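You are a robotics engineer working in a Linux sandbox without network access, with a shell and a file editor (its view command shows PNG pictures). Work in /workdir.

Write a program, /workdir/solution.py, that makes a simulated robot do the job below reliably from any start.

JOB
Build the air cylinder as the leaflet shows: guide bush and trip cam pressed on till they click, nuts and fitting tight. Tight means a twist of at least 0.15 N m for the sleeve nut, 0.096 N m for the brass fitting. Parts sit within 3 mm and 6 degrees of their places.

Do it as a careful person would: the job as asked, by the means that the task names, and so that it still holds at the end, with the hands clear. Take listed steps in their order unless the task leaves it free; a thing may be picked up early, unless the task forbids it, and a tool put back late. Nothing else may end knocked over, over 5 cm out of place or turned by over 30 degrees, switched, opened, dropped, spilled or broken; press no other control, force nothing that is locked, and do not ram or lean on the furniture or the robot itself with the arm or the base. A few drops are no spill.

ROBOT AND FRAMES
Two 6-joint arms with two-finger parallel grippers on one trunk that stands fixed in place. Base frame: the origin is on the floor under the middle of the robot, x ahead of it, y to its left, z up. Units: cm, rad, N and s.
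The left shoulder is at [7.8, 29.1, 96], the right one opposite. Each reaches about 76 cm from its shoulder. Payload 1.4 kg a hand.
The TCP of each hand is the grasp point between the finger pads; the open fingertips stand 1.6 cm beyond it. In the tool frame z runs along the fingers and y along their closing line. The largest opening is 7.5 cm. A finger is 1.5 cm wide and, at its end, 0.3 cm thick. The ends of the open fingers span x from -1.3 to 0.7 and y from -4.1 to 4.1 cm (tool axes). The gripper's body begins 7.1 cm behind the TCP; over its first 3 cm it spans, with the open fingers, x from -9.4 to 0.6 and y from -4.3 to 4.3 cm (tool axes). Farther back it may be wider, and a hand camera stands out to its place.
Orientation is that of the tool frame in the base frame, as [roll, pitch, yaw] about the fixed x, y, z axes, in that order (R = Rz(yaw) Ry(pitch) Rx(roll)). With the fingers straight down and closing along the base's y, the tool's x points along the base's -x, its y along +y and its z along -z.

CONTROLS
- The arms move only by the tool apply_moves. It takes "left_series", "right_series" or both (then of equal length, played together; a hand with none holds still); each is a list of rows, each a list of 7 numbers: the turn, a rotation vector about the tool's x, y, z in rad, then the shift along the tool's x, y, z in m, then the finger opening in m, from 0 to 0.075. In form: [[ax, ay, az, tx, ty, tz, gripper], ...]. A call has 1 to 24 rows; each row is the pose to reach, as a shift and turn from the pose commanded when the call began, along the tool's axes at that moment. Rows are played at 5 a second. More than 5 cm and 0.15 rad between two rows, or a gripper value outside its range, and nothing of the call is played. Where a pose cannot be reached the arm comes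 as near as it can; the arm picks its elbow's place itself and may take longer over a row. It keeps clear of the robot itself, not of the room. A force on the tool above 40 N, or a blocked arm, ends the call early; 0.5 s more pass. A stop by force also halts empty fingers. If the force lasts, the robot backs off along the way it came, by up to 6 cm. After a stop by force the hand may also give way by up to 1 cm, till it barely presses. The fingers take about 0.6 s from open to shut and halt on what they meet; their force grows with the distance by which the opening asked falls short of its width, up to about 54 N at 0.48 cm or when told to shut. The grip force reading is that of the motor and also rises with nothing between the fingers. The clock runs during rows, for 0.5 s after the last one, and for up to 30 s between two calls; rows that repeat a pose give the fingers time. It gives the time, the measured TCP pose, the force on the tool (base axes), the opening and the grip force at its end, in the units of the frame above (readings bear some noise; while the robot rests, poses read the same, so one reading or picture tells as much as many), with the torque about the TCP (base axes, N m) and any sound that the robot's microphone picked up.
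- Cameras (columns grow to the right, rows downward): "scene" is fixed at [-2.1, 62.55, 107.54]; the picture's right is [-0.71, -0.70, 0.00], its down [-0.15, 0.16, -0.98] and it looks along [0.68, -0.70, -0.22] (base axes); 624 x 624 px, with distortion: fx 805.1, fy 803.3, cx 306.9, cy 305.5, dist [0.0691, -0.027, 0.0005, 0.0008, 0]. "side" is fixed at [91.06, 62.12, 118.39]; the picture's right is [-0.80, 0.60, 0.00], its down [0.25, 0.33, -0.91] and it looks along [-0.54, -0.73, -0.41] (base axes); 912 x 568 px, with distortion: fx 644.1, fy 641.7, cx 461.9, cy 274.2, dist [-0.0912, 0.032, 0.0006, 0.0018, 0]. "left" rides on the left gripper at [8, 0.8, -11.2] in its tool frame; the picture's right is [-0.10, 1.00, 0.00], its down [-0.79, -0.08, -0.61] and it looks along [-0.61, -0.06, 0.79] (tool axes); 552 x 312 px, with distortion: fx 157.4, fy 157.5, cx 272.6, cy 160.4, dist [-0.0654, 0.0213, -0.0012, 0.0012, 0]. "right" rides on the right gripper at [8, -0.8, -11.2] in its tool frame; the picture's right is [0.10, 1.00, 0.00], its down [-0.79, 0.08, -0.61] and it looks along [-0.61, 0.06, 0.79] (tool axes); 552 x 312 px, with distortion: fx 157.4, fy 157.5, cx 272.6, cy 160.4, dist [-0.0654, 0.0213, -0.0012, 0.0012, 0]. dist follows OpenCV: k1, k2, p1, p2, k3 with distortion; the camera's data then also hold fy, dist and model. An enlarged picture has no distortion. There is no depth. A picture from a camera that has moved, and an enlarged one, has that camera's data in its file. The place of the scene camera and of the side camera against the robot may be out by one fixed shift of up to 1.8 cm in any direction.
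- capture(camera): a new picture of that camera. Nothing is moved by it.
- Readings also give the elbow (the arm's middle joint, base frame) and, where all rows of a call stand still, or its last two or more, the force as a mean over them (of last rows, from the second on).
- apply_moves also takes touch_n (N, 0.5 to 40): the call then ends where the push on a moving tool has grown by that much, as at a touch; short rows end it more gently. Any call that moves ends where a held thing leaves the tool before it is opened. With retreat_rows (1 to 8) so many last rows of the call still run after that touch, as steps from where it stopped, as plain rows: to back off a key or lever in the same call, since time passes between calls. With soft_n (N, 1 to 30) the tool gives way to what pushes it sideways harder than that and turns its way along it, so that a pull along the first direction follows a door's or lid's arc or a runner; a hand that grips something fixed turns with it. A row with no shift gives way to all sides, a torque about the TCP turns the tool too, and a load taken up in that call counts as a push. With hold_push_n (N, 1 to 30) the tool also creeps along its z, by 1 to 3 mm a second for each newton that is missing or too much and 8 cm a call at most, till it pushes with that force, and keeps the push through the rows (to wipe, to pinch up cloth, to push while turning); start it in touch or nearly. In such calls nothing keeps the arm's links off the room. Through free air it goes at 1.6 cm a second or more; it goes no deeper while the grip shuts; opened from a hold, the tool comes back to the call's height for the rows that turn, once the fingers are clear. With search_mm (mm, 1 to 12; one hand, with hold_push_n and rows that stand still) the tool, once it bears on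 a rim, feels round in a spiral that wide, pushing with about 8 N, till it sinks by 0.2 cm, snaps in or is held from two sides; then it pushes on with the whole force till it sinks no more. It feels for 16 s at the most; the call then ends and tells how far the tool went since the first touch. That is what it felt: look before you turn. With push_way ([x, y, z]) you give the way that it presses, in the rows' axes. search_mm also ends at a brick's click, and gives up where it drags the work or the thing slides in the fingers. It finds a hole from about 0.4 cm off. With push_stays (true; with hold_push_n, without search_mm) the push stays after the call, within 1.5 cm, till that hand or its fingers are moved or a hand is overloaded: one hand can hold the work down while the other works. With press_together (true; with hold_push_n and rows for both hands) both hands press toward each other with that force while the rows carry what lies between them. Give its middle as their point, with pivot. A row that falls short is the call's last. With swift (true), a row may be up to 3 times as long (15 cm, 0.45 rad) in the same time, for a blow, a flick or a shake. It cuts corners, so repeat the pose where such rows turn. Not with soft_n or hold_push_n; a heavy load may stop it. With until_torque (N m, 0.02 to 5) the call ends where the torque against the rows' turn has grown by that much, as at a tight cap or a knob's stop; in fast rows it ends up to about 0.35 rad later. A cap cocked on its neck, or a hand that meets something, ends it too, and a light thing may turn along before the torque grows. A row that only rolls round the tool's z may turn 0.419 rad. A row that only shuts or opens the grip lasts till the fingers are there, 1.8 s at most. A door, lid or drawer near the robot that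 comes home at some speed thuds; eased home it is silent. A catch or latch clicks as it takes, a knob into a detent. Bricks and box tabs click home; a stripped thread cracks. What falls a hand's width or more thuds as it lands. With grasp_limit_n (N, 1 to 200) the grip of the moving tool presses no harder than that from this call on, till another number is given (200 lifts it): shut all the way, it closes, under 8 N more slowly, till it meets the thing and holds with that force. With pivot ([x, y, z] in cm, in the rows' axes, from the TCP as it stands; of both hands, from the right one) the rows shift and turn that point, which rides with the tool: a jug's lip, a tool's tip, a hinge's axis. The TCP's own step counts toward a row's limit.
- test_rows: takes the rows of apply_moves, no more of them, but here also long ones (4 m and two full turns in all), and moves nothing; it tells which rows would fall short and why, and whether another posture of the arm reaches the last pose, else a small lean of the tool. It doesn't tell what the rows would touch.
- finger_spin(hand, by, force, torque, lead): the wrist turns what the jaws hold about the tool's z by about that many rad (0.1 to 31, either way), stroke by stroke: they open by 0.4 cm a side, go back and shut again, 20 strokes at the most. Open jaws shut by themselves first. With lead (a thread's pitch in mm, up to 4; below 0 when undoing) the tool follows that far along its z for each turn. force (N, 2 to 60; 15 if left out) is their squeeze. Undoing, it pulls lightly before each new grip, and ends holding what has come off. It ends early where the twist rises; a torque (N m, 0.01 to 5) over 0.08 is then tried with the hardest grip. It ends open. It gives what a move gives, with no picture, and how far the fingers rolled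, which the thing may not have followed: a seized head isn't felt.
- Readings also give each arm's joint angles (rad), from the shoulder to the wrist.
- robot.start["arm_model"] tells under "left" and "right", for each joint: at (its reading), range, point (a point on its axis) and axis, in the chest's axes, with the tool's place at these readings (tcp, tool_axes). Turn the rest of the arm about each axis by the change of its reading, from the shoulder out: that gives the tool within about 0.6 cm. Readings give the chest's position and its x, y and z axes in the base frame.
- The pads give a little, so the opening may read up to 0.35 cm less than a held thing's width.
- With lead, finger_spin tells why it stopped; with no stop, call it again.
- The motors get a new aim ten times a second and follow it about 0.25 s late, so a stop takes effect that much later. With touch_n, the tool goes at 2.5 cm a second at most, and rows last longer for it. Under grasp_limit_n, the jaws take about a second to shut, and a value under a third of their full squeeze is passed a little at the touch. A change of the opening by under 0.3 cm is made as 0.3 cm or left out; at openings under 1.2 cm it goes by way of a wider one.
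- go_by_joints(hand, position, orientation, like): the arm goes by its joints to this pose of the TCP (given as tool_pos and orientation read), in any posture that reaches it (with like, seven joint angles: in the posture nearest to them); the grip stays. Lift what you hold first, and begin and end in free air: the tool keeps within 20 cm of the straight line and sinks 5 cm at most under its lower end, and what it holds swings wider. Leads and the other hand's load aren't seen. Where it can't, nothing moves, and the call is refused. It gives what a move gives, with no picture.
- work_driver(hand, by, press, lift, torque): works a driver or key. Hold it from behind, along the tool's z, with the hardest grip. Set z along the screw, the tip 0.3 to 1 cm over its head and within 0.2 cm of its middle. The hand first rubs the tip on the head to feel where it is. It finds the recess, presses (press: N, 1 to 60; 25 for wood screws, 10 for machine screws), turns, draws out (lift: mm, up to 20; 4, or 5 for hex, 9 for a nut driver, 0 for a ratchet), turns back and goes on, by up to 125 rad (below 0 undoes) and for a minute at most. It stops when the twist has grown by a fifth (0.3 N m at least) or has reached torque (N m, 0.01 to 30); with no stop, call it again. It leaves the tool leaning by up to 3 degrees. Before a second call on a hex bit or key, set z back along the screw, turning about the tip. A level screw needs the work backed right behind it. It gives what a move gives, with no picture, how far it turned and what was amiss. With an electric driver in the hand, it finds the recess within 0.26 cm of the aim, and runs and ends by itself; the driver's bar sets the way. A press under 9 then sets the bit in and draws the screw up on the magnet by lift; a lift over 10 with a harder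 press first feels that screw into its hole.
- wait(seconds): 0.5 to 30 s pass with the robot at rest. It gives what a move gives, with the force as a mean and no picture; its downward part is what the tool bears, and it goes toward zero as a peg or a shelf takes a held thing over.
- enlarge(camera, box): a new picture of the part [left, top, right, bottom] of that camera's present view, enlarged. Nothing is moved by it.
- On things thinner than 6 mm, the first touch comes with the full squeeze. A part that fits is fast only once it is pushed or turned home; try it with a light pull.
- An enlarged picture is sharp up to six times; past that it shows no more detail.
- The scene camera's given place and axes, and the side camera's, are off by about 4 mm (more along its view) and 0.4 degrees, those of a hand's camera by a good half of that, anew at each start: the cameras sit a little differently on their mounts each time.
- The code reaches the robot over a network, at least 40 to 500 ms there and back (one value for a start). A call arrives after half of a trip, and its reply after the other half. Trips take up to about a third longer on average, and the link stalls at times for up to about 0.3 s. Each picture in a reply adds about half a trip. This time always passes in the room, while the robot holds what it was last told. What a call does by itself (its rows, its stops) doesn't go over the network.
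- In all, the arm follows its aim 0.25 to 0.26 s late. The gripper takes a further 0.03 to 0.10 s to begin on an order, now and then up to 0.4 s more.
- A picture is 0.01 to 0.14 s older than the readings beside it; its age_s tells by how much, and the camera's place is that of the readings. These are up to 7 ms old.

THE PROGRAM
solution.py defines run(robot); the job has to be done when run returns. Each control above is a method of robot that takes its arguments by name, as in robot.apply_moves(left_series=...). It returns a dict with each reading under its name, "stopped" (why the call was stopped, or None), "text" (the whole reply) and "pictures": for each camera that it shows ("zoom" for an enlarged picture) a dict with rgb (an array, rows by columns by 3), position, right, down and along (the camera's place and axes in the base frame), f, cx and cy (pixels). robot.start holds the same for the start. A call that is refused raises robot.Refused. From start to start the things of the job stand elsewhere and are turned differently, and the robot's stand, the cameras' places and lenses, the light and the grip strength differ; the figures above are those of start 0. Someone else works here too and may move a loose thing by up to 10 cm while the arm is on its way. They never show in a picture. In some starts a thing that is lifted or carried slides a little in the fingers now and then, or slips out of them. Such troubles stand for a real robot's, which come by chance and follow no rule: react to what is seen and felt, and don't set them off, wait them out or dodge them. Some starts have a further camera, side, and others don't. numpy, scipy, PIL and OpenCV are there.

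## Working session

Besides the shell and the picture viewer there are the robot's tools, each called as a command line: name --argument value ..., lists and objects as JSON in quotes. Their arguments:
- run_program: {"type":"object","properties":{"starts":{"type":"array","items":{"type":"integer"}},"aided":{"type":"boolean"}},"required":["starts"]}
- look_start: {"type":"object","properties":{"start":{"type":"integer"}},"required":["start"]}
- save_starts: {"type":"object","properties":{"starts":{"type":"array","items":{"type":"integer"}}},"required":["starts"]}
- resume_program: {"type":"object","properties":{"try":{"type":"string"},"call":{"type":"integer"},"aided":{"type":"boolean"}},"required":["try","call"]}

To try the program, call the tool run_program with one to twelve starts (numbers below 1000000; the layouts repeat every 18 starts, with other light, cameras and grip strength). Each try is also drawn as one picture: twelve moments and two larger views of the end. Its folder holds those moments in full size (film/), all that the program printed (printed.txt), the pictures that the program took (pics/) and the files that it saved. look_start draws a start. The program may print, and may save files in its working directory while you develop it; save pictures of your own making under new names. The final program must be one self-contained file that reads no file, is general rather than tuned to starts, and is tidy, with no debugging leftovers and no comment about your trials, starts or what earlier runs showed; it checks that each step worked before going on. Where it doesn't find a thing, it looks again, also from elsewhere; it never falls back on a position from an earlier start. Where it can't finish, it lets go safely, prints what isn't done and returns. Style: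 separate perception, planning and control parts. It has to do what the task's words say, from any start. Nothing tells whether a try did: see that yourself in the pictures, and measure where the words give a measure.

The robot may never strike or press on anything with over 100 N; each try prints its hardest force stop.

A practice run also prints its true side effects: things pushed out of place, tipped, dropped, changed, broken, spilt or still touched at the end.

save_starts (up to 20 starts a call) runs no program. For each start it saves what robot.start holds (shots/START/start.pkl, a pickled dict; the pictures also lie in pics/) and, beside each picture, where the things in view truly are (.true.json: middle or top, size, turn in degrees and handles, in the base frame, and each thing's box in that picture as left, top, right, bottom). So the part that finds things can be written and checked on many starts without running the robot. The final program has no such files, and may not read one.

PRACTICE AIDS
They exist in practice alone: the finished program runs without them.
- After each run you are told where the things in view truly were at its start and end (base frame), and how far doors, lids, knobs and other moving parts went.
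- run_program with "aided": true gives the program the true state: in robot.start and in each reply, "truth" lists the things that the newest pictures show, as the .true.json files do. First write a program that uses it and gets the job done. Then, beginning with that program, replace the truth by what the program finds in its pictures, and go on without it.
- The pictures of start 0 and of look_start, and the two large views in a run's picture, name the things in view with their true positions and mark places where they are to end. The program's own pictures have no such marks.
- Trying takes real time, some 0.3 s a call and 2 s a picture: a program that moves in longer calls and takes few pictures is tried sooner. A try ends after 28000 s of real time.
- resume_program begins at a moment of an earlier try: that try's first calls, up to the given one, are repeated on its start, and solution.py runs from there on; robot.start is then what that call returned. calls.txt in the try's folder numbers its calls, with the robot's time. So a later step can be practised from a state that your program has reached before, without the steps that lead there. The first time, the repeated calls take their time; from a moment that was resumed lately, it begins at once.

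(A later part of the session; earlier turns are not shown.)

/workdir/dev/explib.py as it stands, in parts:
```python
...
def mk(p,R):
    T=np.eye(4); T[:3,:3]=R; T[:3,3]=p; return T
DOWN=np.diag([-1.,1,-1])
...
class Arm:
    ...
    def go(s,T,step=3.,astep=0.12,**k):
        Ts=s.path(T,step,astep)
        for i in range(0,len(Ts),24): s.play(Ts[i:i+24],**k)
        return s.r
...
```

run_program --starts '[0]'

```text
start 0: the program ran to its end; ended at 66 s after 57 calls; force stops 0; side effects: none; picture: runs/003_start0/film.png
truly, at the start (base frame, cm): buffer ring middle [42.3, 17.9, 75.3], turned -109.0 degrees; cylinder barrel middle [51.5, 25.0, 79.0], turned -35.0 degrees; rodded piston middle [71.1, 12.4, 81.0], turned -96.0 degrees; return spring middle [68.8, 2.8, 77.8], turned -57.0 degrees; front cap middle [65.3, 26.4, 76.4], turned 15.0 degrees; nylon washer middle [46.6, 8.8, 75.9], turned -90.0 degrees; nylon washer middle [46.6, 3.6, 75.9], turned -90.0 degrees; nylon washer middle [46.6, -1.6, 75.9], turned -90.0 degrees; nylon washer middle [46.6, -6.8, 75.9], turned -90.0 degrees; guide bush middle [51.8, 18.8, 75.7], turned 175.0 degrees; sleeve nut middle [52.6, -13.0, 75.9], turned -133.0 degrees; sleeve nut middle [41.9, 2.6, 75.9], turned -62.0 degrees; sleeve nut middle [67.3, -15.7, 75.9], turned -155.0 degrees; sleeve nut middle [41.8, -21.5, 75.9], turned -164.0 degrees; trip cam middle [35.6, -5.9, 75.2], turned 131.0 degrees; brass fitting middle [39.8, -11.3, 75.7], turned -85.0 degrees
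truly, at the end (base frame, cm): buffer ring middle [42.3, 17.9, 75.3], turned -109.0 degrees; cylinder barrel middle [51.5, 25.0, 79.0], turned -35.0 degrees; rodded piston middle [71.1, 12.4, 81.0], turned -96.0 degrees; return spring middle [68.8, 2.8, 77.8], turned -57.0 degrees; front cap middle [65.3, 26.4, 76.4], turned 15.0 degrees; nylon washer middle [46.6, 8.8, 75.9], turned -90.0 degrees; nylon washer middle [46.6, 3.6, 75.9], turned -90.0 degrees; nylon washer middle [46.6, -1.6, 75.9], turned -90.0 degrees; nylon washer middle [46.6, -6.8, 75.9], turned -90.0 degrees; guide bush middle [51.8, 18.8, 75.7], turned 175.0 degrees; sleeve nut middle [52.6, -13.0, 75.9], turned -133.0 degrees; sleeve nut middle [41.9, 2.6, 75.9], turned -62.0 degrees; sleeve nut middle [67.3, -15.7, 75.9], turned -155.0 degrees; sleeve nut middle [41.8, -21.5, 75.9], turned -164.0 degrees; trip cam middle [35.6, -5.9, 75.2], turned 131.0 degrees; brass fitting middle [39.8, -11.3, 75.7], turned -85.0 degrees
.567 0.403] [0.3, 0.0, 0.6] 47.5
2 1.0 [-2.25   0.44   0.77  -0.377 -0.516  0.09 ] [0.401 0.742 0.    0.855 1.534 1.567 0.405] [2.2, -1.0, 0.1] 48.6
2 0.8 [-2.22   0.5    0.74  -0.377 -0.516  0.204] [0.401 0.742 0.    0.855 1.534 1.567 0.405] [1.3, -0.3, -0.2] 49.8
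2 0.6 [-2.23   0.42   0.58  -0.377 -0.516  0.09 ] [0.401 0.742 0.    0.862 1.527 1.567 0.405] [0.7, 0.2, -0.2] 50.9
2 0.4 [-2.19   0.5    0.33  -0.377 -0.402  0.205] [0.401 0.74  0.    0.876 1.517 1.567 0.405] [1.6, 0.0, -0.5] 52.0
2 0.2 [-2.22   0.47   0.04  -0.32  -0.402  0.205] [0.401 0.737 0.    0.892 1.503 1.567 0.405] [1.8, -1.2, 1.2] 53.1
2 0 [-2.2    0.47  -0.14  -0.32  -0.402  0.205] [0.401 0.735 0.    0.902 1.494 1.567 0.405] [2.2, -1.3, 0.8] 54.3
2 -0.2 [-2.2    0.4   -0.32  -0.32  -0.401  0.09 ] [0.401 0.735 0.    0.909 1.487 1.567 0.405] [2.9, -0.8, 1.1] 55.4
2 -0.4 [-2.18   0.45  -0.53  -0.377 -0.402  0.205] [0.401 0.731 0.    0.925 1.475 1.567 0.405] [3.2, -1.0, 1.3] 56.5
2 -0.2 [-2.07   0.46  -0.26  -0.491 -0.688  0.203] [0.4   0.733 0.    0.909 1.484 1.567 0.405] [-3.8, 1.3, -0.5] 57.6
2 0 [-2.13   0.47  -0.1   -0.491 -0.688  0.203] [0.4   0.733 0.    0.904 1.491 1.567 0.405] [-2.1, -0.2, -1.3] 58.8
30.278176307678223
{'stopped': None, 'text': 'every row is in reach', 'every row is in reach': '', 'pictures': {}}
{'stopped': None, 'text': 'left hand would fall short: row 1 (row 1: joint 4 at its end (1 is at the shoulder); short by 29.7 cm and 1.484 rad; no clear posture reaches the last pose from here)', 'left hand would fall short': 'row 1 (row 1: joint 4 at its end (1 is at the shoulder); short by 29.7 cm and 1.484 rad; no clear posture reaches the last pose from here)', 'pictures': {}}
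time_s: 65.5
left_tool_pos: [42.92, 12.42, 95.93]
left_orientation: [-3.133, 0.014, -3.138]
left_wrist_force: [-0.4, 0.4, -0.4]
left_mean force: [-1.24, 0.58, -0.39]
left_torque: [0.0, 0.03, 0.0]
left_grip_width: 7.49
left_gripper_force: 0.1
left_joint angles: [0.401, 0.733, 0.0, 0.901, 1.491, 1.567, 0.405]
left_elbow: [24.1, 22.29, 115.6]
right_tool_pos: [26.74, -45.16, 99.53]
right_orientation: [-3.131, 0.002, 3.138]
right_wrist_force: [-0.6, 0.2, -0.1]
right_mean force: [-0.04, 0.06, -0.05]
right_torque: [-0.03, 0.02, -0.01]
right_grip_width: 7.49
right_gripper_force: 0.1
right_joint angles: [-0.539, 0.075, 0.0, 1.686, 1.372, 1.578, -0.536]
right_elbow: [9.4, -32.01, 122.31]
chest position: [-0.0, 0.01, 96.01]
chest axes: [[1.0, 0.0, 0.0], [0.0, 1.0, 0.0], [0.0, 0.0, 1.0]] 32.82846450805664
```

```bash
cd /workdir; cat runs/002_start0/printed.txt; ls runs/002_start0/pics
```

```text
cat: runs/002_start0/printed.txt: No such file or directory
ls: cannot access 'runs/002_start0/pics': No such file or directory
```

```bash
cd /workdir; cat runs/003_start0/printed.txt | head -90; ls runs/003_start0/pics | head -30
```

```text
time_s: 2.0
left_tool_pos: [43.18, 12.34, 96.17]
left_orientation: [-3.137, 0.005, -3.14]
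left_wrist_force: [-2.8, 0.2, -1.1]
left_torque: [-0.02, 0.0, 0.01]
left_grip_width: 7.49
left_gripper_force: 0.0
left_joint angles: [0.4, 0.77, 0.0, 0.831, 1.534, 1.567, 0.403]
left_elbow: [24.8, 22.09, 115.0]
left hand out of reach, approached as far as the arm can: row 6 (row 6: joint 4 at its end (1 is at the shoulder); short by 1.9 cm and 0.0 rad)
right_tool_pos: [26.73, -45.16, 99.52]
right_orientation: [-3.131, 0.002, 3.138]
right_wrist_force: [-0.5, 0.1, -0.1]
right_torque: [0.0, 0.05, -0.01]
right_grip_width: 7.49
right_gripper_force: 0.0
right_joint angles: [-0.539, 0.075, 0.0, 1.686, 1.372, 1.578, -0.536]
right_elbow: [9.4, -32.11, 122.3]
left joints allow a turn about the tool's z of: [2.443, -1.571]
chest position: [-0.0, 0.01, 96.01]
chest axes: [[1.0, 0.0, 0.0], [0.0, 1.0, 0.0], [0.0, 0.0, 1.0]]
dict_keys(['stopped', 'text', 'time_s', 'left_tool_pos', 'left_orientation', 'left_wrist_force', 'left_torque', 'left_grip_width', 'left_gripper_force', 'left_joint angles', 'left_elbow', 'left hand out of reach, approached as far as the arm can', 'right_tool_pos', 'right_orientation', 'right_wrist_force', 'right_torque', 'right_grip_width', 'right_gripper_force', 'right_joint angles', 'right_elbow', "left joints allow a turn about the tool's z of", 'chest position', 'chest axes', 'pictures']) dict_keys([]) 1.023824691772461
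[-1.82   0.34   0.17  -0.263 -0.287  0.091]
taken dict_keys(['stopped', 'text', 'taken', 'pictures']) 1.79193115234375
2.92 times; it has an f, cx and cy of its own (315, 552, 3) 459.5 266.1 182.1 2.7767298221588135
5.96 times; it has an f, cx and cy of its own (315, 552, 3) 938.3 255.6 159.4 3.3861260414123535
2.04 times; it has an f, cx and cy of its own (315, 552, 3) 321.5 271.2 168.5 4.125561952590942
0.96 times; it has an f, cx and cy of its own (315, 552, 3) 151.6 274.8 161.2 4.8246073722839355
0 0.1 [-1.69   0.3    0.13  -0.263 -0.287  0.091] [0.4   0.775 0.    0.824 1.536 1.567 0.401] [-1.7, 0.5, -0.9] 6.1
0 0.2 [-1.68   0.41   0.11  -0.263 -0.287  0.091] [0.398 0.775 0.    0.826 1.536 1.567 0.4  ] [1.0, -0.1, -0.1] 7.2
0 0.3 [-1.52   0.38   0.03  -0.263 -0.229  0.091] [0.398 0.784 0.    0.812 1.539 1.567 0.4  ] [-2.1, 1.7, -0.4] 8.4
0 0.4 [-1.51   0.42  -0.03  -0.263 -0.23   0.205] [0.396 0.784 0.    0.813 1.538 1.569 0.4  ] [-1.8, 0.5, -0.5] 9.5
0 0.6 [-1.26   0.44   0.    -0.32  -0.402  0.205] [0.394 0.792 0.    0.796 1.543 1.569 0.398] [-2.8, -0.2, -1.0] 10.6
0 0.8 [-1.25   0.44   0.01  -0.32  -0.402  0.205] [0.394 0.792 0.    0.796 1.543 1.569 0.398] [-1.3, 0.4, -1.4] 11.7
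0 1.0 [-1.15   0.46  -0.09  -0.32  -0.402  0.205] [0.393 0.798 0.    0.792 1.543 1.569 0.396] [-2.1, 0.9, -1.0] 12.8
0 0.8 [-1.31   0.45  -0.15  -0.32  -0.287  0.205] [0.394 0.792 0.    0.805 1.539 1.569 0.398] [3.6, -2.3, 1.2] 13.9
0 0.6 [-1.56   0.5   -0.13  -0.32  -0.172  0.091] [0.396 0.777 0.    0.833 1.527 1.569 0.398] [2.8, -1.4, 1.4] 15.1
0 0.4 [-1.76   0.52  -0.14  -0.32  -0.172  0.091] [0.396 0.764 0.    0.852 1.52  1.569 0.398] [2.4, -1.7, -0.3] 16.2
0 0.2 [-1.95   0.48  -0.12  -0.32  -0.287  0.09 ] [0.4   0.752 0.    0.871 1.511 1.569 0.4  ] [4.6, -1.5, 1.2] 17.3
0 0 [-2.15   0.57  -0.14  -0.32  -0.172  0.091] [0.398 0.74  0.    0.895 1.501 1.569 0.4  ] [2.1, -2.1, 1.9] 18.4
0 -0.2 [-2.37   0.53  -0.17  -0.321 -0.229 -0.035] [0.401 0.73  0.    0.915 1.492 1.567 0.401] [2.8, -0.8, 1.3] 19.5
0 -0.4 [-2.56   0.47  -0.14  -0.321 -0.286 -0.035] [0.405 0.719 0.    0.932 1.485 1.567 0.405] [3.6, -1.8, 1.3] 20.7
0 -0.2 [-2.3    0.44  -0.03  -0.377 -0.573  0.089] [0.401 0.728 0.    0.913 1.489 1.567 0.405] [-2.4, 0.5, -0.2] 21.8
0 0 [-2.11   0.41  -0.02  -0.377 -0.574  0.204] [0.401 0.738 0.    0.894 1.497 1.567 0.405] [-1.3, 0.3, -1.1] 22.9
1 0.1 [-2.1    0.51  -0.08  -0.377 -0.516  0.204] [0.4   0.737 0.    0.897 1.497 1.567 0.403] [-0.1, -0.6, -0.4] 24.0
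1 0.2 [-2.1    0.61  -0.11  -0.32  -0.402  0.205] [0.398 0.737 0.    0.899 1.497 1.569 0.401] [0.9, -0.6, 0.9] 25.1
1 0.3 [-2.17   0.73  -0.17  -0.262 -0.287  0.32 ] [0.396 0.735 0.    0.904 1.496 1.569 0.4  ] [1.6, -0.4, -0.3] 26.2
1 0.4 [-2.2    0.82  -0.14  -0.262 -0.287  0.32 ] [0.393 0.73  0.    0.911 1.494 1.569 0.398] [1.8, -1.4, 0.2] 27.4
1 0.6 [-2.16   1.04  -0.09  -0.262 -0.287  0.32 ] [0.389 0.728 0.    0.913 1.494 1.569 0.394] [2.1, -0.4, 0.3] 28.5
1 0.8 [-2.13   1.24  -0.15  -0.263 -0.173  0.32 ] [0.384 0.724 0.    0.922 1.489 1.569 0.391] [0.4, 0.3, 0.0] 29.6
1 1.0 [-2.18   1.43  -0.16  -0.262 -0.287  0.32 ] [0.38  0.717 0.    0.934 1.484 1.569 0.386] [1.6, -0.9, 0.8] 30.8
1 0.8 [-2.19   1.3   -0.1   -0.32  -0.402  0.205] [0.384 0.717 0.    0.93  1.485 1.569 0.387] [0.3, -1.1, 0.1] 31.9
1 0.6 [-2.12   1.06  -0.04  -0.435 -0.631  0.089] [0.387 0.723 0.    0.92  1.487 1.569 0.391] [-0.4, 0.3, 0.1] 33.0
1 0.4 [-2.12   0.88  -0.01  -0.435 -0.631  0.089] [0.391 0.726 0.    0.913 1.491 1.569 0.393] [-1.2, 0.7, 0.5] 34.1
1 0.2 [-2.14   0.7   -0.1   -0.435 -0.516  0.089] [0.396 0.731 0.    0.906 1.492 1.569 0.398] [-3.0, 0.9, -1.5] 35.3
1 0 [-2.08   0.53  -0.08  -0.435 -0.516  0.089] [0.4   0.738 0.    0.895 1.497 1.569 0.4  ] [-3.3, 2.0, -1.6] 36.4
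1 -0.2 [-2.12   0.32  -0.05  -0.435 -0.63   0.032] [0.403 0.74  0.    0.89  1.499 1.567 0.405] [-1.7, 1.0, -1.5] 37.5
1 -0.4 [-2.08   0.11   0.01  -0.435 -0.63   0.032] [0.408 0.747 0.    0.876 1.506 1.567 0.408] [-3.3, 1.4, -0.6] 38.6
1 -0.2 [-2.15   0.28  -0.16  -0.32  -0.287  0.205] [0.405 0.745 0.    0.887 1.503 1.567 0.407] [1.1, 0.3, 0.4] 39.8
1 0 [-2.21   0.41  -0.14  -0.32  -0.287  0.205] [0.401 0.74  0.    0.894 1.501 1.567 0.407] [0.1, -0.6, 1.2] 40.9
2 0.1 [-2.18   0.47  -0.08  -0.32  -0.287  0.32 ] [0.401 0.74  0.    0.894 1.503 1.567 0.405] [-0.1, -0.1, 0.7] 42.0
2 0.2 [-2.17   0.44   0.03  -0.262 -0.402  0.205] [0.401 0.74  0.    0.888 1.504 1.567 0.405] [-0.7, 0.4, -0.9] 43.1
2 0.3 [-2.18   0.39   0.17  -0.377 -0.516  0.204] [0.401 0.74  0.    0.88  1.51  1.567 0.405] [-0.5, 0.8, 0.2] 44.2
2 0.4 [-2.12   0.35   0.34  -0.377 -0.631  0.204] [0.403 0.742 0.    0.871 1.515 1.567 0.405] [-1.9, 1.2, 0.1] 45.3
2 0.6 [-2.15   0.43   0.56  -0.377 -0.516  0.204] [0.401 0.744 0.    0.86  1.527 1.567 0.405] [-1.7, -0.1, -0.3] 46.4
2 0.8 [-2.11   0.46   0.74  -0.377 -0.631  0.204] [0.4   0.745 0.    0.848 1.534 1.567 0.403] [0.3, 0.0, 0.6] 47.5
2 1.0 [-2.25   0.44   0.77  -0.377 -0.516  0.09 ] [0.401 0.742 0.    0.855 1.534 1.567 0.405] [2.2, -1.0, 0.1] 48.6
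2 0.8 [-2.22   0.5    0.74  -0.377 -0.516  0.204] [0.401 0.742 0.    0.855 1.534 1.567 0.405] [1.3, -0.3, -0.2] 49.8
2 0.6 [-2.23   0.42   0.58  -0.377 -0.516  0.09 ] [0.401 0.742 0.    0.862 1.527 1.567 0.405] [0.7, 0.2, -0.2] 50.9
2 0.4 [-2.19   0.5    0.33  -0.377 -0.402  0.205] [0.401 0.74  0.    0.876 1.517 1.567 0.405] [1.6, 0.0, -0.5] 52.0
2 0.2 [-2.22   0.47   0.04  -0.32  -0.402  0.205] [0.401 0.737 0.    0.892 1.503 1.567 0.405] [1.8, -1.2, 1.2] 53.1
2 0 [-2.2    0.47  -0.14  -0.32  -0.402  0.205] [0.401 0.735 0.    0.902 1.494 1.567 0.405] [2.2, -1.3, 0.8] 54.3
2 -0.2 [-2.2    0.4   -0.32  -0.32  -0.401  0.09 ] [0.401 0.735 0.    0.909 1.487 1.567 0.405] [2.9, -0.8, 1.1] 55.4
2 -0.4 [-2.18   0.45  -0.53  -0.377 -0.402  0.205] [0.401 0.731 0.    0.925 1.475 1.567 0.405] [3.2, -1.0, 1.3] 56.5
2 -0.2 [-2.07   0.46  -0.26  -0.491 -0.688  0.203] [0.4   0.733 0.    0.909 1.484 1.567 0.405] [-3.8, 1.3, -0.5] 57.6
2 0 [-2.13   0.47  -0.1   -0.491 -0.688  0.203] [0.4   0.733 0.    0.904 1.491 1.567 0.405] [-2.1, -0.2, -1.3] 58.8
30.278176307678223
{'stopped': None, 'text': 'every row is in reach', 'every row is in reach': '', 'pictures': {}}
{'stopped': None, 'text': 'left hand would fall short: row 1 (row 1: joint 4 at its end (1 is at the shoulder); short by 29.7 cm and 1.484 rad; no clear posture reaches the last pose from here)', 'left hand would fall short': 'row 1 (row 1: joint 4 at its end (1 is at the shoulder); short by 29.7 cm and 1.484 rad; no clear posture reaches the last pose from here)', 'pictures': {}}
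time_s: 65.5
left_tool_pos: [42.92, 12.42, 95.93]
left_orientation: [-3.133, 0.014, -3.138]
left_wrist_force: [-0.4, 0.4, -0.4]
left_mean force: [-1.24, 0.58, -0.39]
left_torque: [0.0, 0.03, 0.0]
left_grip_width: 7.49
left_gripper_force: 0.1
left_joint angles: [0.401, 0.733, 0.0, 0.901, 1.491, 1.567, 0.405]
left_elbow: [24.1, 22.29, 115.6]
right_tool_pos: [26.74, -45.16, 99.53]
000_left.json
000_left.png
000_right.json
000_right.png
000_scene.json
000_scene.png
000_side.json
000_side.png
002_left.json
002_left.png
003_zoom.json
003_zoom.png
004_zoom.json
004_zoom.png
005_zoom.json
005_zoom.png
006_zoom.json
006_zoom.png
```

```bash
cd /workdir && cat > dev/e2.py <<'EOF'
import cv2
def project(p,X):
    R=np.array([p['right'],p['down'],p['along']]); Y=(np.asarray(X,float)-p['position'])@R.T
    K=np.array([[p['f'],0,p['cx']],[0,p.get('fy',p['f']),p['cy']],[0,0,1.]])
    return cv2.projectPoints(Y.reshape(-1,1,3),np.zeros(3),np.zeros(3),K,np.array(p.get('dist',[0]*5),float))[0].reshape(-1,2)
def run(robot):
    t0=time.time()
    L=Arm(robot,'left'); R=Arm(robot,'right')
    L.go(mk([22,52,100],DOWN)); R.go(mk([22,-52,100],DOWN))
    w=[t['centre'] for t in robot.start['truth'] if 'washer' in t['name']]
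    c=np.mean(w,0)+[8,0,0]
    out=[]
    for cam in ('scene','side'):
        r=robot.capture(camera=cam); p=r['pictures'][cam]; out.append((cam,p,r.get('truth')))
        H,W=p['rgb'].shape[:2]
        for dx,dy,half in [(0,-19,14),(0,0,14),(0,19,14),(2,0,7)]:
            X=c+[dx,dy,0 if half>7 else 4]; u=project(p,X)[0]; h=half*p['f']/np.linalg.norm(X-p['position'])*1.1
            b=[max(0,u[0]-h),max(0,u[1]-h),min(W,u[0]+h),min(H,u[1]+h)]
            try:
                r=robot.enlarge(camera=cam,box=[int(x) for x in b]); out.append((cam,r['pictures']['zoom'],None))
            except robot.Refused as e: print(e)
    pickle.dump((robot.start['truth'],out),open('data.pkl','wb'))
    print(time.time()-t0, time.ctime(t0))
EOF
cat dev/explib.py dev/e2.py > solution.py
```

```text
(no output)
```

run_program --starts '[3,9,11,14,4,5,10,13,16,7]' --aided true

```text
start 3: the program ran to its end; ended at 8 s after 12 calls; force stops 0; side effects: none; picture: runs/004_start3/film.png
truly, at the start (base frame, cm): buffer ring middle [20.8, 15.3, 75.3], turned -118.0 degrees; cylinder barrel middle [50.7, -1.0, 79.0], turned 8.0 degrees; rodded piston middle [47.5, 20.9, 81.0], turned -80.0 degrees; return spring middle [25.5, 25.9, 77.1], turned -170.0 degrees; front cap middle [36.5, 12.3, 76.4], turned -108.0 degrees; nylon washer middle [26.6, 3.8, 75.9], turned -90.0 degrees; nylon washer middle [26.6, -1.4, 75.9], turned -90.0 degrees; nylon washer middle [26.6, -6.6, 75.9], turned -90.0 degrees; nylon washer middle [26.6, -11.8, 75.9], turned -90.0 degrees; guide bush middle [21.5, -1.9, 75.7], turned 103.0 degrees; sleeve nut middle [49.0, -10.5, 75.9], turned 135.0 degrees; sleeve nut middle [31.4, -7.5, 75.9], turned -18.0 degrees; sleeve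 nut middle [24.0, -24.4, 75.9], turned -76.0 degrees; sleeve nut middle [18.3, -29.0, 75.3], turned 161.0 degrees; trip cam middle [35.5, -27.4, 76.0], turned 28.0 degrees; brass fitting middle [22.6, -20.3, 75.7], turned 80.0 degrees
truly, at the end (base frame, cm): buffer ring middle [20.8, 15.3, 75.3], turned -118.0 degrees; cylinder barrel middle [50.7, -1.0, 79.0], turned 8.0 degrees; rodded piston middle [47.5, 20.9, 81.0], turned -80.0 degrees; return spring middle [25.5, 25.9, 77.1], turned -170.0 degrees; front cap middle [36.5, 12.3, 76.4], turned -108.0 degrees; nylon washer middle [26.6, 3.8, 75.9], turned -90.0 degrees; nylon washer middle [26.6, -1.4, 75.9], turned -90.0 degrees; nylon washer middle [26.6, -6.6, 75.9], turned -90.0 degrees; nylon washer middle [26.6, -11.8, 75.9], turned -90.0 degrees; guide bush middle [21.5, -1.9, 75.7], turned 103.0 degrees; sleeve nut middle [49.0, -10.5, 75.9], turned 135.0 degrees; sleeve nut middle [31.4, -7.5, 75.9], turned -18.0 degrees; sleeve nut middle [24.0, -24.4, 75.9], turned -76.0 degrees; sleeve nut middle [18.3, -29.0, 75.3], turned 161.0 degrees; trip cam middle [35.5, -27.4, 76.0], turned 28.0 degrees; brass fitting middle [22.6, -20.3, 75.7], turned 80.0 degrees
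13.38458514213562 Thu Dec 24 12:46:11 2026

start 9: the program ran to its end; ended at 9 s after 12 calls; force stops 0; side effects: none; picture: runs/004_start9/film.png
truly, at the start (base frame, cm): buffer ring middle [50.9, 9.8, 75.3], turned -170.0 degrees; cylinder barrel middle [60.1, 4.6, 79.0], turned -12.0 degrees; rodded piston middle [59.1, -4.1, 81.0], turned 144.0 degrees; return spring middle [32.1, 23.2, 77.8], turned 107.0 degrees; front cap middle [37.6, 10.6, 76.4], turned 104.0 degrees; nylon washer middle [36.6, 3.8, 75.9], turned -90.0 degrees; nylon washer middle [36.6, -1.4, 75.9], turned -90.0 degrees; nylon washer middle [36.6, -6.6, 75.9], turned -90.0 degrees; nylon washer middle [36.6, -11.8, 75.9], turned -90.0 degrees; guide bush middle [32.2, 18.5, 75.7], turned -113.0 degrees; sleeve nut middle [34.6, -25.9, 75.9], turned -114.0 degrees; sleeve nut middle [61.3, -15.9, 75.9], turned 88.0 degrees; sleeve nut middle [31.4, 4.8, 75.9], turned 170.0 degrees; sleeve nut middle [30.1, -11.7, 75.8], turned 22.0 degrees; trip cam middle [38.6, -16.6, 76.0], turned 33.0 degrees; brass fitting middle [45.3, -18.5, 75.7], turned -143.0 degrees
truly, at the end (base frame, cm): buffer ring middle [50.9, 9.8, 75.3], turned -170.0 degrees; cylinder barrel middle [60.1, 4.6, 79.0], turned -12.0 degrees; rodded piston middle [59.1, -4.1, 81.0], turned 144.0 degrees; return spring middle [32.1, 23.2, 77.8], turned 107.0 degrees; front cap middle [37.6, 10.6, 76.4], turned 104.0 degrees; nylon washer middle [36.6, 3.8, 75.9], turned -90.0 degrees; nylon washer middle [36.6, -1.4, 75.9], turned -90.0 degrees; nylon washer middle [36.6, -6.6, 75.9], turned -90.0 degrees; nylon washer middle [36.6, -11.8, 75.9], turned -90.0 degrees; guide bush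 middle [32.2, 18.5, 75.7], turned -113.0 degrees; sleeve nut middle [34.6, -25.9, 75.9], turned -114.0 degrees; sleeve nut middle [61.3, -15.9, 75.9], turned 88.0 degrees; sleeve nut middle [31.4, 4.8, 75.9], turned 170.0 degrees; sleeve nut middle [30.1, -11.7, 75.8], turned 22.0 degrees; trip cam middle [38.6, -16.6, 76.0], turned 33.0 degrees; brass fitting middle [45.3, -18.5, 75.7], turned -143.0 degrees
14.762848138809204 Thu Dec 24 12:45:41 2026

start 11: the program ran to its end; ended at 10 s after 12 calls; force stops 0; side effects: none; picture: runs/004_start11/film.png
truly, at the start (base frame, cm): buffer ring middle [45.0, 22.7, 75.3], turned -72.0 degrees; cylinder barrel middle [48.2, 12.7, 79.0], turned -68.0 degrees; rodded piston middle [60.2, 10.5, 81.0], turned 162.0 degrees; return spring middle [36.5, 15.8, 77.8], turned 153.0 degrees; front cap middle [63.6, 0.4, 76.4], turned 95.0 degrees; nylon washer middle [41.6, 3.8, 75.9], turned -90.0 degrees; nylon washer middle [41.6, -1.4, 75.9], turned -90.0 degrees; nylon washer middle [41.6, -6.6, 75.9], turned -90.0 degrees; nylon washer middle [41.6, -11.8, 75.9], turned -90.0 degrees; guide bush middle [61.1, 19.1, 75.7], turned -129.0 degrees; sleeve nut middle [37.6, 2.3, 75.9], turned 7.0 degrees; sleeve nut middle [36.0, -21.0, 75.9], turned 92.0 degrees; sleeve nut middle [31.8, -4.5, 75.5], turned -150.0 degrees; sleeve nut middle [61.1, -17.4, 75.9], turned 0.0 degrees; trip cam middle [36.0, -13.4, 76.0], turned -112.0 degrees; brass fitting middle [57.3, -22.4, 75.7], turned 146.0 degrees
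truly, at the end (base frame, cm): buffer ring middle [45.0, 22.7, 75.3], turned -72.0 degrees; cylinder barrel middle [48.2, 12.7, 79.0], turned -68.0 degrees; rodded piston middle [60.2, 10.5, 81.0], turned 162.0 degrees; return spring middle [36.5, 15.8, 77.8], turned 153.0 degrees; front cap middle [63.6, 0.4, 76.4], turned 95.0 degrees; nylon washer middle [41.6, 3.8, 75.9], turned -90.0 degrees; nylon washer middle [41.6, -1.4, 75.9], turned -90.0 degrees; nylon washer middle [41.6, -6.6, 75.9], turned -90.0 degrees; nylon washer middle [41.6, -11.8, 75.9], turned -90.0 degrees; guide bush middle [61.1, 19.1, 75.7], turned -129.0 degrees; sleeve nut middle [37.6, 2.3, 75.9], turned 7.0 degrees; sleeve nut middle [36.0, -21.0, 75.9], turned 92.0 degrees; sleeve nut middle [31.8, -4.5, 75.5], turned -150.0 degrees; sleeve nut middle [61.1, -17.4, 75.9], turned 0.0 degrees; trip cam middle [36.0, -13.4, 76.0], turned -112.0 degrees; brass fitting middle [57.3, -22.4, 75.7], turned 146.0 degrees
16.165911436080933 Thu Dec 24 12:45:12 2026

start 14: the program ran to its end; ended at 8 s after 12 calls; force stops 0; side effects: none; picture: runs/004_start14/film.png
truly, at the start (base frame, cm): buffer ring middle [31.6, 14.9, 75.0], turned 98.0 degrees; cylinder barrel middle [41.2, 15.6, 78.7], turned -12.0 degrees; rodded piston middle [54.0, -9.0, 81.0], turned -27.0 degrees; return spring middle [34.2, -26.6, 77.8], turned 0.0 degrees; front cap middle [53.0, 9.5, 76.4], turned 90.0 degrees; nylon washer middle [31.6, -6.2, 75.9], turned -90.0 degrees; nylon washer middle [31.6, -11.4, 75.9], turned -90.0 degrees; nylon washer middle [31.6, -16.6, 75.9], turned -90.0 degrees; nylon washer middle [31.6, -21.8, 75.9], turned -90.0 degrees; guide bush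 middle [47.0, 10.2, 75.7], turned -131.0 degrees; sleeve nut middle [56.3, -33.3, 75.9], turned -3.0 degrees; sleeve nut middle [47.6, -26.8, 75.9], turned 37.0 degrees; sleeve nut middle [35.9, 2.2, 75.9], turned 37.0 degrees; sleeve nut middle [22.3, -13.0, 75.2], turned -147.0 degrees; trip cam middle [40.7, -28.4, 76.0], turned -127.0 degrees; brass fitting middle [27.3, -27.0, 75.7], turned -9.0 degrees
truly, at the end (base frame, cm): buffer ring middle [31.6, 14.9, 75.0], turned 98.0 degrees; cylinder barrel middle [41.2, 15.6, 78.7], turned -12.0 degrees; rodded piston middle [54.0, -9.0, 81.0], turned -27.0 degrees; return spring middle [34.2, -26.6, 77.8], turned 0.0 degrees; front cap middle [53.0, 9.5, 76.4], turned 90.0 degrees; nylon washer middle [31.6, -6.2, 75.9], turned -90.0 degrees; nylon washer middle [31.6, -11.4, 75.9], turned -90.0 degrees; nylon washer middle [31.6, -16.6, 75.9], turned -90.0 degrees; nylon washer middle [31.6, -21.8, 75.9], turned -90.0 degrees; guide bush middle [47.0, 10.2, 75.7], turned -131.0 degrees; sleeve nut middle [56.3, -33.3, 75.9], turned -3.0 degrees; sleeve nut middle [47.6, -26.8, 75.9], turned 37.0 degrees; sleeve nut middle [35.9, 2.2, 75.9], turned 37.0 degrees; sleeve nut middle [22.3, -13.0, 75.2], turned -147.0 degrees; trip cam middle [40.7, -28.4, 76.0], turned -127.0 degrees; brass fitting middle [27.3, -27.0, 75.7], turned -9.0 degrees
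14.634175300598145 Thu Dec 24 12:45:48 2026

start 4: the program ran to its end; ended at 7 s after 12 calls; force stops 0; side effects: none; picture: runs/004_start4/film.png
truly, at the start (base frame, cm): buffer ring middle [30.0, 19.3, 75.3], turned 105.0 degrees; cylinder barrel middle [45.9, 25.5, 79.0], turned -32.0 degrees; rodded piston middle [70.8, 26.6, 75.3], turned 95.0 degrees; return spring middle [31.4, 4.1, 77.8], turned 104.0 degrees; front cap middle [33.5, 27.4, 76.4], turned -73.0 degrees; nylon washer middle [36.6, 8.8, 75.9], turned -90.0 degrees; nylon washer middle [36.6, 3.6, 75.9], turned -90.0 degrees; nylon washer middle [36.6, -1.6, 75.9], turned -90.0 degrees; nylon washer middle [36.6, -6.8, 75.9], turned -90.0 degrees; guide bush middle [52.5, 30.6, 75.0], turned 24.0 degrees; sleeve nut middle [54.0, -15.2, 75.9], turned 97.0 degrees; sleeve nut middle [37.3, -10.5, 75.9], turned 28.0 degrees; sleeve nut middle [48.1, 17.2, 75.9], turned -26.0 degrees; sleeve nut middle [33.3, -4.3, 75.9], turned -38.0 degrees; trip cam middle [60.7, -4.4, 76.0], turned 113.0 degrees; brass fitting middle [41.6, -15.9, 75.7], turned -49.0 degrees
truly, at the end (base frame, cm): buffer ring middle [30.0, 19.3, 75.3], turned 105.0 degrees; cylinder barrel middle [45.9, 25.5, 79.0], turned -32.0 degrees; rodded piston middle [70.8, 26.6, 75.3], turned 95.0 degrees; return spring middle [31.4, 4.1, 77.8], turned 104.0 degrees; front cap middle [33.5, 27.4, 76.4], turned -73.0 degrees; nylon washer middle [36.6, 8.8, 75.9], turned -90.0 degrees; nylon washer middle [36.6, 3.6, 75.9], turned -90.0 degrees; nylon washer middle [36.6, -1.6, 75.9], turned -90.0 degrees; nylon washer middle [36.6, -6.8, 75.9], turned -90.0 degrees; guide bush middle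 [52.5, 30.6, 75.0], turned 24.0 degrees; sleeve nut middle [54.0, -15.2, 75.9], turned 97.0 degrees; sleeve nut middle [37.3, -10.5, 75.9], turned 28.0 degrees; sleeve nut middle [48.1, 17.2, 75.9], turned -26.0 degrees; sleeve nut middle [33.3, -4.3, 75.9], turned -38.0 degrees; trip cam middle [60.7, -4.4, 76.0], turned 113.0 degrees; brass fitting middle [41.6, -15.9, 75.7], turned -49.0 degrees
14.920597314834595 Thu Dec 24 12:45:12 2026

start 5: the program ran to its end; ended at 11 s after 12 calls; force stops 0; side effects: none; picture: runs/004_start5/film.png
truly, at the start (base frame, cm): buffer ring middle [31.0, -5.9, 75.3], turned 18.0 degrees; cylinder barrel middle [50.3, -7.3, 79.0], turned 156.0 degrees; rodded piston middle [49.6, 10.5, 81.0], turned -52.0 degrees; return spring middle [21.8, 13.5, 77.8], turned -26.0 degrees; front cap middle [20.7, 1.5, 76.4], turned 160.0 degrees; nylon washer middle [26.6, -6.2, 75.9], turned -90.0 degrees; nylon washer middle [26.6, -11.4, 75.9], turned -90.0 degrees; nylon washer middle [26.6, -16.6, 75.9], turned -90.0 degrees; nylon washer middle [26.6, -21.8, 75.9], turned -90.0 degrees; guide bush middle [28.7, 10.4, 75.7], turned 158.0 degrees; sleeve nut middle [44.9, -38.1, 75.9], turned 59.0 degrees; sleeve nut middle [49.6, -38.1, 75.9], turned 180.0 degrees; sleeve nut middle [45.9, -33.0, 75.9], turned 121.0 degrees; sleeve nut middle [19.6, -38.1, 75.8], turned 65.0 degrees; trip cam middle [24.1, -30.7, 76.0], turned 44.0 degrees; brass fitting middle [38.2, 1.7, 75.7], turned -40.0 degrees
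truly, at the end (base frame, cm): buffer ring middle [31.0, -5.9, 75.3], turned 18.0 degrees; cylinder barrel middle [50.3, -7.3, 79.0], turned 156.0 degrees; rodded piston middle [49.6, 10.5, 81.0], turned -52.0 degrees; return spring middle [21.8, 13.5, 77.8], turned -26.0 degrees; front cap middle [20.7, 1.5, 76.4], turned 160.0 degrees; nylon washer middle [26.6, -6.2, 75.9], turned -90.0 degrees; nylon washer middle [26.6, -11.4, 75.9], turned -90.0 degrees; nylon washer middle [26.6, -16.6, 75.9], turned -90.0 degrees; nylon washer middle [26.6, -21.8, 75.9], turned -90.0 degrees; guide bush middle [28.7, 10.4, 75.7], turned 158.0 degrees; sleeve nut middle [44.9, -38.1, 75.9], turned 59.0 degrees; sleeve nut middle [49.6, -38.1, 75.9], turned 180.0 degrees; sleeve nut middle [45.9, -33.0, 75.9], turned 121.0 degrees; sleeve nut middle [19.6, -38.1, 75.8], turned 65.0 degrees; trip cam middle [24.1, -30.7, 76.0], turned 44.0 degrees; brass fitting middle [38.2, 1.7, 75.7], turned -40.0 degrees
14.28273892402649 Thu Dec 24 12:46:14 2026

start 10: the program ran to its end; ended at 15 s after 12 calls; force stops 0; side effects: none; picture: runs/004_start10/film.png
truly, at the start (base frame, cm): buffer ring middle [26.3, 22.9, 75.3], turned -67.0 degrees; cylinder barrel middle [47.7, 20.5, 79.0], turned 51.0 degrees; rodded piston middle [55.2, 12.4, 81.0], turned -20.0 degrees; return spring middle [25.0, 17.5, 77.8], turned 151.0 degrees; front cap middle [54.3, 0.0, 76.4], turned -88.0 degrees; nylon washer middle [31.6, 3.8, 75.9], turned -90.0 degrees; nylon washer middle [31.6, -1.4, 75.9], turned -90.0 degrees; nylon washer middle [31.6, -6.6, 75.9], turned -90.0 degrees; nylon washer middle [31.6, -11.8, 75.9], turned -90.0 degrees; guide bush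 middle [26.6, -1.0, 75.7], turned -6.0 degrees; sleeve nut middle [30.7, -29.4, 75.9], turned -12.0 degrees; sleeve nut middle [26.5, -10.0, 75.9], turned 90.0 degrees; sleeve nut middle [44.0, -20.8, 75.9], turned -54.0 degrees; sleeve nut middle [26.3, -24.6, 75.9], turned -157.0 degrees; trip cam middle [52.7, -7.5, 76.0], turned 52.0 degrees; brass fitting middle [53.0, -18.3, 75.7], turned 149.0 degrees
truly, at the end (base frame, cm): buffer ring middle [26.3, 22.9, 75.3], turned -67.0 degrees; cylinder barrel middle [47.7, 20.5, 79.0], turned 51.0 degrees; rodded piston middle [55.2, 12.4, 81.0], turned -20.0 degrees; return spring middle [25.0, 17.5, 77.8], turned 151.0 degrees; front cap middle [54.3, 0.0, 76.4], turned -88.0 degrees; nylon washer middle [31.6, 3.8, 75.9], turned -90.0 degrees; nylon washer middle [31.6, -1.4, 75.9], turned -90.0 degrees; nylon washer middle [31.6, -6.6, 75.9], turned -90.0 degrees; nylon washer middle [31.6, -11.8, 75.9], turned -90.0 degrees; guide bush middle [26.6, -1.0, 75.7], turned -6.0 degrees; sleeve nut middle [30.7, -29.4, 75.9], turned -12.0 degrees; sleeve nut middle [26.5, -10.0, 75.9], turned 90.0 degrees; sleeve nut middle [44.0, -20.8, 75.9], turned -54.0 degrees; sleeve nut middle [26.3, -24.6, 75.9], turned -157.0 degrees; trip cam middle [52.7, -7.5, 76.0], turned 52.0 degrees; brass fitting middle [53.0, -18.3, 75.7], turned 149.0 degrees
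16.16329789161682 Thu Dec 24 12:46:02 2026

start 13: the program ran to its end; ended at 9 s after 12 calls; force stops 0; side effects: none; picture: runs/004_start13/film.png
truly, at the start (base frame, cm): buffer ring middle [41.9, -11.9, 75.3], turned -44.0 degrees; cylinder barrel middle [69.4, -5.3, 79.0], turned -180.0 degrees; rodded piston middle [62.4, 6.8, 81.0], turned -47.0 degrees; return spring middle [66.7, -22.3, 77.8], turned -157.0 degrees; front cap middle [54.1, 1.0, 76.4], turned -90.0 degrees; nylon washer middle [46.6, -6.2, 75.9], turned -90.0 degrees; nylon washer middle [46.6, -11.4, 75.9], turned -90.0 degrees; nylon washer middle [46.6, -16.6, 75.9], turned -90.0 degrees; nylon washer middle [46.6, -21.8, 75.9], turned -90.0 degrees; guide bush middle [35.4, 9.8, 74.9], turned -79.0 degrees; sleeve nut middle [45.2, -2.8, 75.9], turned -5.0 degrees; sleeve nut middle [50.3, -13.3, 75.9], turned 164.0 degrees; sleeve nut middle [49.1, -26.0, 75.9], turned 167.0 degrees; sleeve nut middle [46.1, -33.4, 75.9], turned 44.0 degrees; trip cam middle [56.8, -38.9, 76.0], turned -123.0 degrees; brass fitting middle [70.1, -26.6, 75.7], turned -53.0 degrees
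truly, at the end (base frame, cm): buffer ring middle [41.9, -11.9, 75.3], turned -44.0 degrees; cylinder barrel middle [69.4, -5.3, 79.0], turned -180.0 degrees; rodded piston middle [62.4, 6.8, 81.0], turned -47.0 degrees; return spring middle [66.7, -22.3, 77.8], turned -157.0 degrees; front cap middle [54.1, 1.0, 76.4], turned -90.0 degrees; nylon washer middle [46.6, -6.2, 75.9], turned -90.0 degrees; nylon washer middle [46.6, -11.4, 75.9], turned -90.0 degrees; nylon washer middle [46.6, -16.6, 75.9], turned -90.0 degrees; nylon washer middle [46.6, -21.8, 75.9], turned -90.0 degrees; guide bush middle [35.4, 9.8, 74.9], turned -79.0 degrees; sleeve nut middle [45.2, -2.8, 75.9], turned -5.0 degrees; sleeve nut middle [50.3, -13.3, 75.9], turned 164.0 degrees; sleeve nut middle [49.1, -26.0, 75.9], turned 167.0 degrees; sleeve nut middle [46.1, -33.4, 75.9], turned 44.0 degrees; trip cam middle [56.8, -38.9, 76.0], turned -123.0 degrees; brass fitting middle [70.1, -26.6, 75.7], turned -53.0 degrees
15.101647138595581 Thu Dec 24 12:45:12 2026

start 16: the program ran to its end; ended at 8 s after 12 calls; force stops 0; side effects: none; picture: runs/004_start16/film.png
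truly, at the start (base frame, cm): buffer ring middle [65.8, 15.2, 75.3], turned 76.0 degrees; cylinder barrel middle [37.1, 17.3, 79.0], turned -41.0 degrees; rodded piston middle [65.0, 27.8, 81.0], turned -41.0 degrees; return spring middle [44.0, 20.6, 77.8], turned -149.0 degrees; front cap middle [51.2, 15.8, 76.4], turned 117.0 degrees; nylon washer middle [41.6, 8.8, 75.9], turned -90.0 degrees; nylon washer middle [41.6, 3.6, 75.9], turned -90.0 degrees; nylon washer middle [41.6, -1.6, 75.9], turned -90.0 degrees; nylon washer middle [41.6, -6.8, 75.9], turned -90.0 degrees; guide bush middle [35.1, 26.3, 75.7], turned -54.0 degrees; sleeve nut middle [34.2, -0.3, 75.9], turned -116.0 degrees; sleeve nut middle [36.0, -20.8, 75.9], turned 134.0 degrees; sleeve nut middle [66.3, -5.6, 75.9], turned 36.0 degrees; sleeve nut middle [45.3, -5.2, 75.9], turned 81.0 degrees; trip cam middle [63.8, -22.4, 76.0], turned 6.0 degrees; brass fitting middle [44.1, 14.9, 75.7], turned 46.0 degrees
truly, at the end (base frame, cm): buffer ring middle [65.8, 15.2, 75.3], turned 76.0 degrees; cylinder barrel middle [37.1, 17.3, 79.0], turned -41.0 degrees; rodded piston middle [65.0, 27.8, 81.0], turned -41.0 degrees; return spring middle [44.0, 20.6, 77.8], turned -149.0 degrees; front cap middle [51.2, 15.8, 76.4], turned 117.0 degrees; nylon washer middle [41.6, 8.8, 75.9], turned -90.0 degrees; nylon washer middle [41.6, 3.6, 75.9], turned -90.0 degrees; nylon washer middle [41.6, -1.6, 75.9], turned -90.0 degrees; nylon washer middle [41.6, -6.8, 75.9], turned -90.0 degrees; guide bush middle [35.1, 26.3, 75.7], turned -54.0 degrees; sleeve nut middle [34.2, -0.3, 75.9], turned -116.0 degrees; sleeve nut middle [36.0, -20.8, 75.9], turned 134.0 degrees; sleeve nut middle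 [66.3, -5.6, 75.9], turned 36.0 degrees; sleeve nut middle [45.3, -5.2, 75.9], turned 81.0 degrees; trip cam middle [63.8, -22.4, 76.0], turned 6.0 degrees; brass fitting middle [44.1, 14.9, 75.7], turned 46.0 degrees
14.45922303199768 Thu Dec 24 12:45:43 2026

start 7: the program ran to its end; ended at 8 s after 12 calls; force stops 0; side effects: none; picture: runs/004_start7/film.png
truly, at the start (base frame, cm): buffer ring middle [24.2, -16.5, 75.3], turned 103.0 degrees; cylinder barrel middle [37.2, 15.6, 79.0], turned -13.0 degrees; rodded piston middle [28.7, 23.0, 80.2], turned 29.0 degrees; return spring middle [49.2, 9.9, 77.8], turned 40.0 degrees; front cap middle [30.2, 5.5, 76.4], turned 16.0 degrees; nylon washer middle [31.6, -1.2, 75.9], turned -90.0 degrees; nylon washer middle [31.6, -6.4, 75.9], turned -90.0 degrees; nylon washer middle [31.6, -11.6, 75.9], turned -90.0 degrees; nylon washer middle [31.6, -16.8, 75.9], turned -90.0 degrees; guide bush middle [51.0, 18.5, 75.7], turned -7.0 degrees; sleeve nut middle [33.5, -30.1, 75.9], turned -86.0 degrees; sleeve nut middle [54.1, -28.1, 75.9], turned -125.0 degrees; sleeve nut middle [34.7, -22.1, 75.9], turned -69.0 degrees; sleeve nut middle [52.1, -19.0, 75.9], turned 139.0 degrees; trip cam middle [53.2, 0.9, 76.0], turned -19.0 degrees; brass fitting middle [30.7, -23.2, 75.7], turned 70.0 degrees
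truly, at the end (base frame, cm): buffer ring middle [24.2, -16.5, 75.3], turned 103.0 degrees; cylinder barrel middle [37.2, 15.6, 79.0], turned -13.0 degrees; rodded piston middle [28.7, 23.0, 80.2], turned 29.0 degrees; return spring middle [49.2, 9.9, 77.8], turned 40.0 degrees; front cap middle [30.2, 5.5, 76.4], turned 16.0 degrees; nylon washer middle [31.6, -1.2, 75.9], turned -90.0 degrees; nylon washer middle [31.6, -6.4, 75.9], turned -90.0 degrees; nylon washer middle [31.6, -11.6, 75.9], turned -90.0 degrees; nylon washer middle [31.6, -16.8, 75.9], turned -90.0 degrees; guide bush middle [51.0, 18.5, 75.7], turned -7.0 degrees; sleeve nut middle [33.5, -30.1, 75.9], turned -86.0 degrees; sleeve nut middle [54.1, -28.1, 75.9], turned -125.0 degrees; sleeve nut middle [34.7, -22.1, 75.9], turned -69.0 degrees; sleeve nut middle [52.1, -19.0, 75.9], turned 139.0 degrees; trip cam middle [53.2, 0.9, 76.0], turned -19.0 degrees; brass fitting middle [30.7, -23.2, 75.7], turned 70.0 degrees
13.102372646331787 Thu Dec 24 12:45:32 2026
```

```bash
cd /workdir; tail -qn1 runs/*/printed.txt | cut -c1-100; ls runs
```

```text
{'position': array([ 91.06,  62.12, 118.39]), 'right': array([-0.802 ,  0.5974,  0.    ]), 'down': a
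chest axes: [[1.0, 0.0, 0.0], [0.0, 1.0, 0.0], [0.0, 0.0, 1.0]] 32.82846450805664
16.16329789161682 Thu Dec 24 12:46:02 2026
16.165911436080933 Thu Dec 24 12:45:12 2026
15.101647138595581 Thu Dec 24 12:45:12 2026
14.634175300598145 Thu Dec 24 12:45:48 2026
14.45922303199768 Thu Dec 24 12:45:43 2026
13.38458514213562 Thu Dec 24 12:46:11 2026
14.920597314834595 Thu Dec 24 12:45:12 2026
14.28273892402649 Thu Dec 24 12:46:14 2026
13.102372646331787 Thu Dec 24 12:45:32 2026
14.762848138809204 Thu Dec 24 12:45:41 2026
001_start0
003_start0
004_start10
004_start11
004_start13
004_start14
004_start16
004_start3
004_start4
004_start5
004_start7
004_start9
```

```bash
cd /workdir && cat > dev/ortho.py <<'EOF'
import pickle, numpy as np, cv2, glob
from PIL import Image
def project(p,X):
    R=np.array([p['right'],p['down'],p['along']]); Y=(np.asarray(X,float)-p['position'])@R.T
    x=Y[...,0]/Y[...,2]; y=Y[...,1]/Y[...,2]
    if 'dist' in p:
        k1,k2,p1,p2,k3=p['dist']; r2=x*x+y*y; s=1+k1*r2+k2*r2*r2
        x,y=x*s+2*p1*x*y+p2*(r2+2*x*x), y*s+p1*(r2+2*y*y)+2*p2*x*y
    return np.stack([p['f']*x+p['cx'],p.get('fy',p['f'])*y+p['cy']],-1)
def ortho(ps,o,s=25,xr=(-24,20),yr=(-34,34),z=0):
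    ys=np.arange(yr[1],yr[0],-1/s); xs=np.arange(xr[1],xr[0],-1/s)
    X=np.stack(np.meshgrid(xs,ys,indexing='ij')+(np.zeros((len(xs),len(ys)))+z,),-1)+o
    out=np.zeros(X.shape[:2]+(3,),np.uint8)
    for p in ps:
        u=project(p,X).astype(np.float32); H,W=p['rgb'].shape[:2]
        m=(u[...,0]>1)&(u[...,0]<W-2)&(u[...,1]>1)&(u[...,1]<H-2)
        out[m]=cv2.remap(p['rgb'],u[...,0],u[...,1],cv2.INTER_LINEAR)[m]
    return out
if __name__=='__main__':
    tr,out=pickle.load(open('runs/004_start3/data.pkl','rb'))
    o=np.mean([t['centre'] for t in tr if 'washer' in t['name']],0)+[10.4,0,-1.1]
    Image.fromarray(ortho([p for c,p,_ in out if c=='side'][:4],o)).save('/tmp/a.png')
EOF
python3 dev/ortho.py
```

```text
(no output)
```

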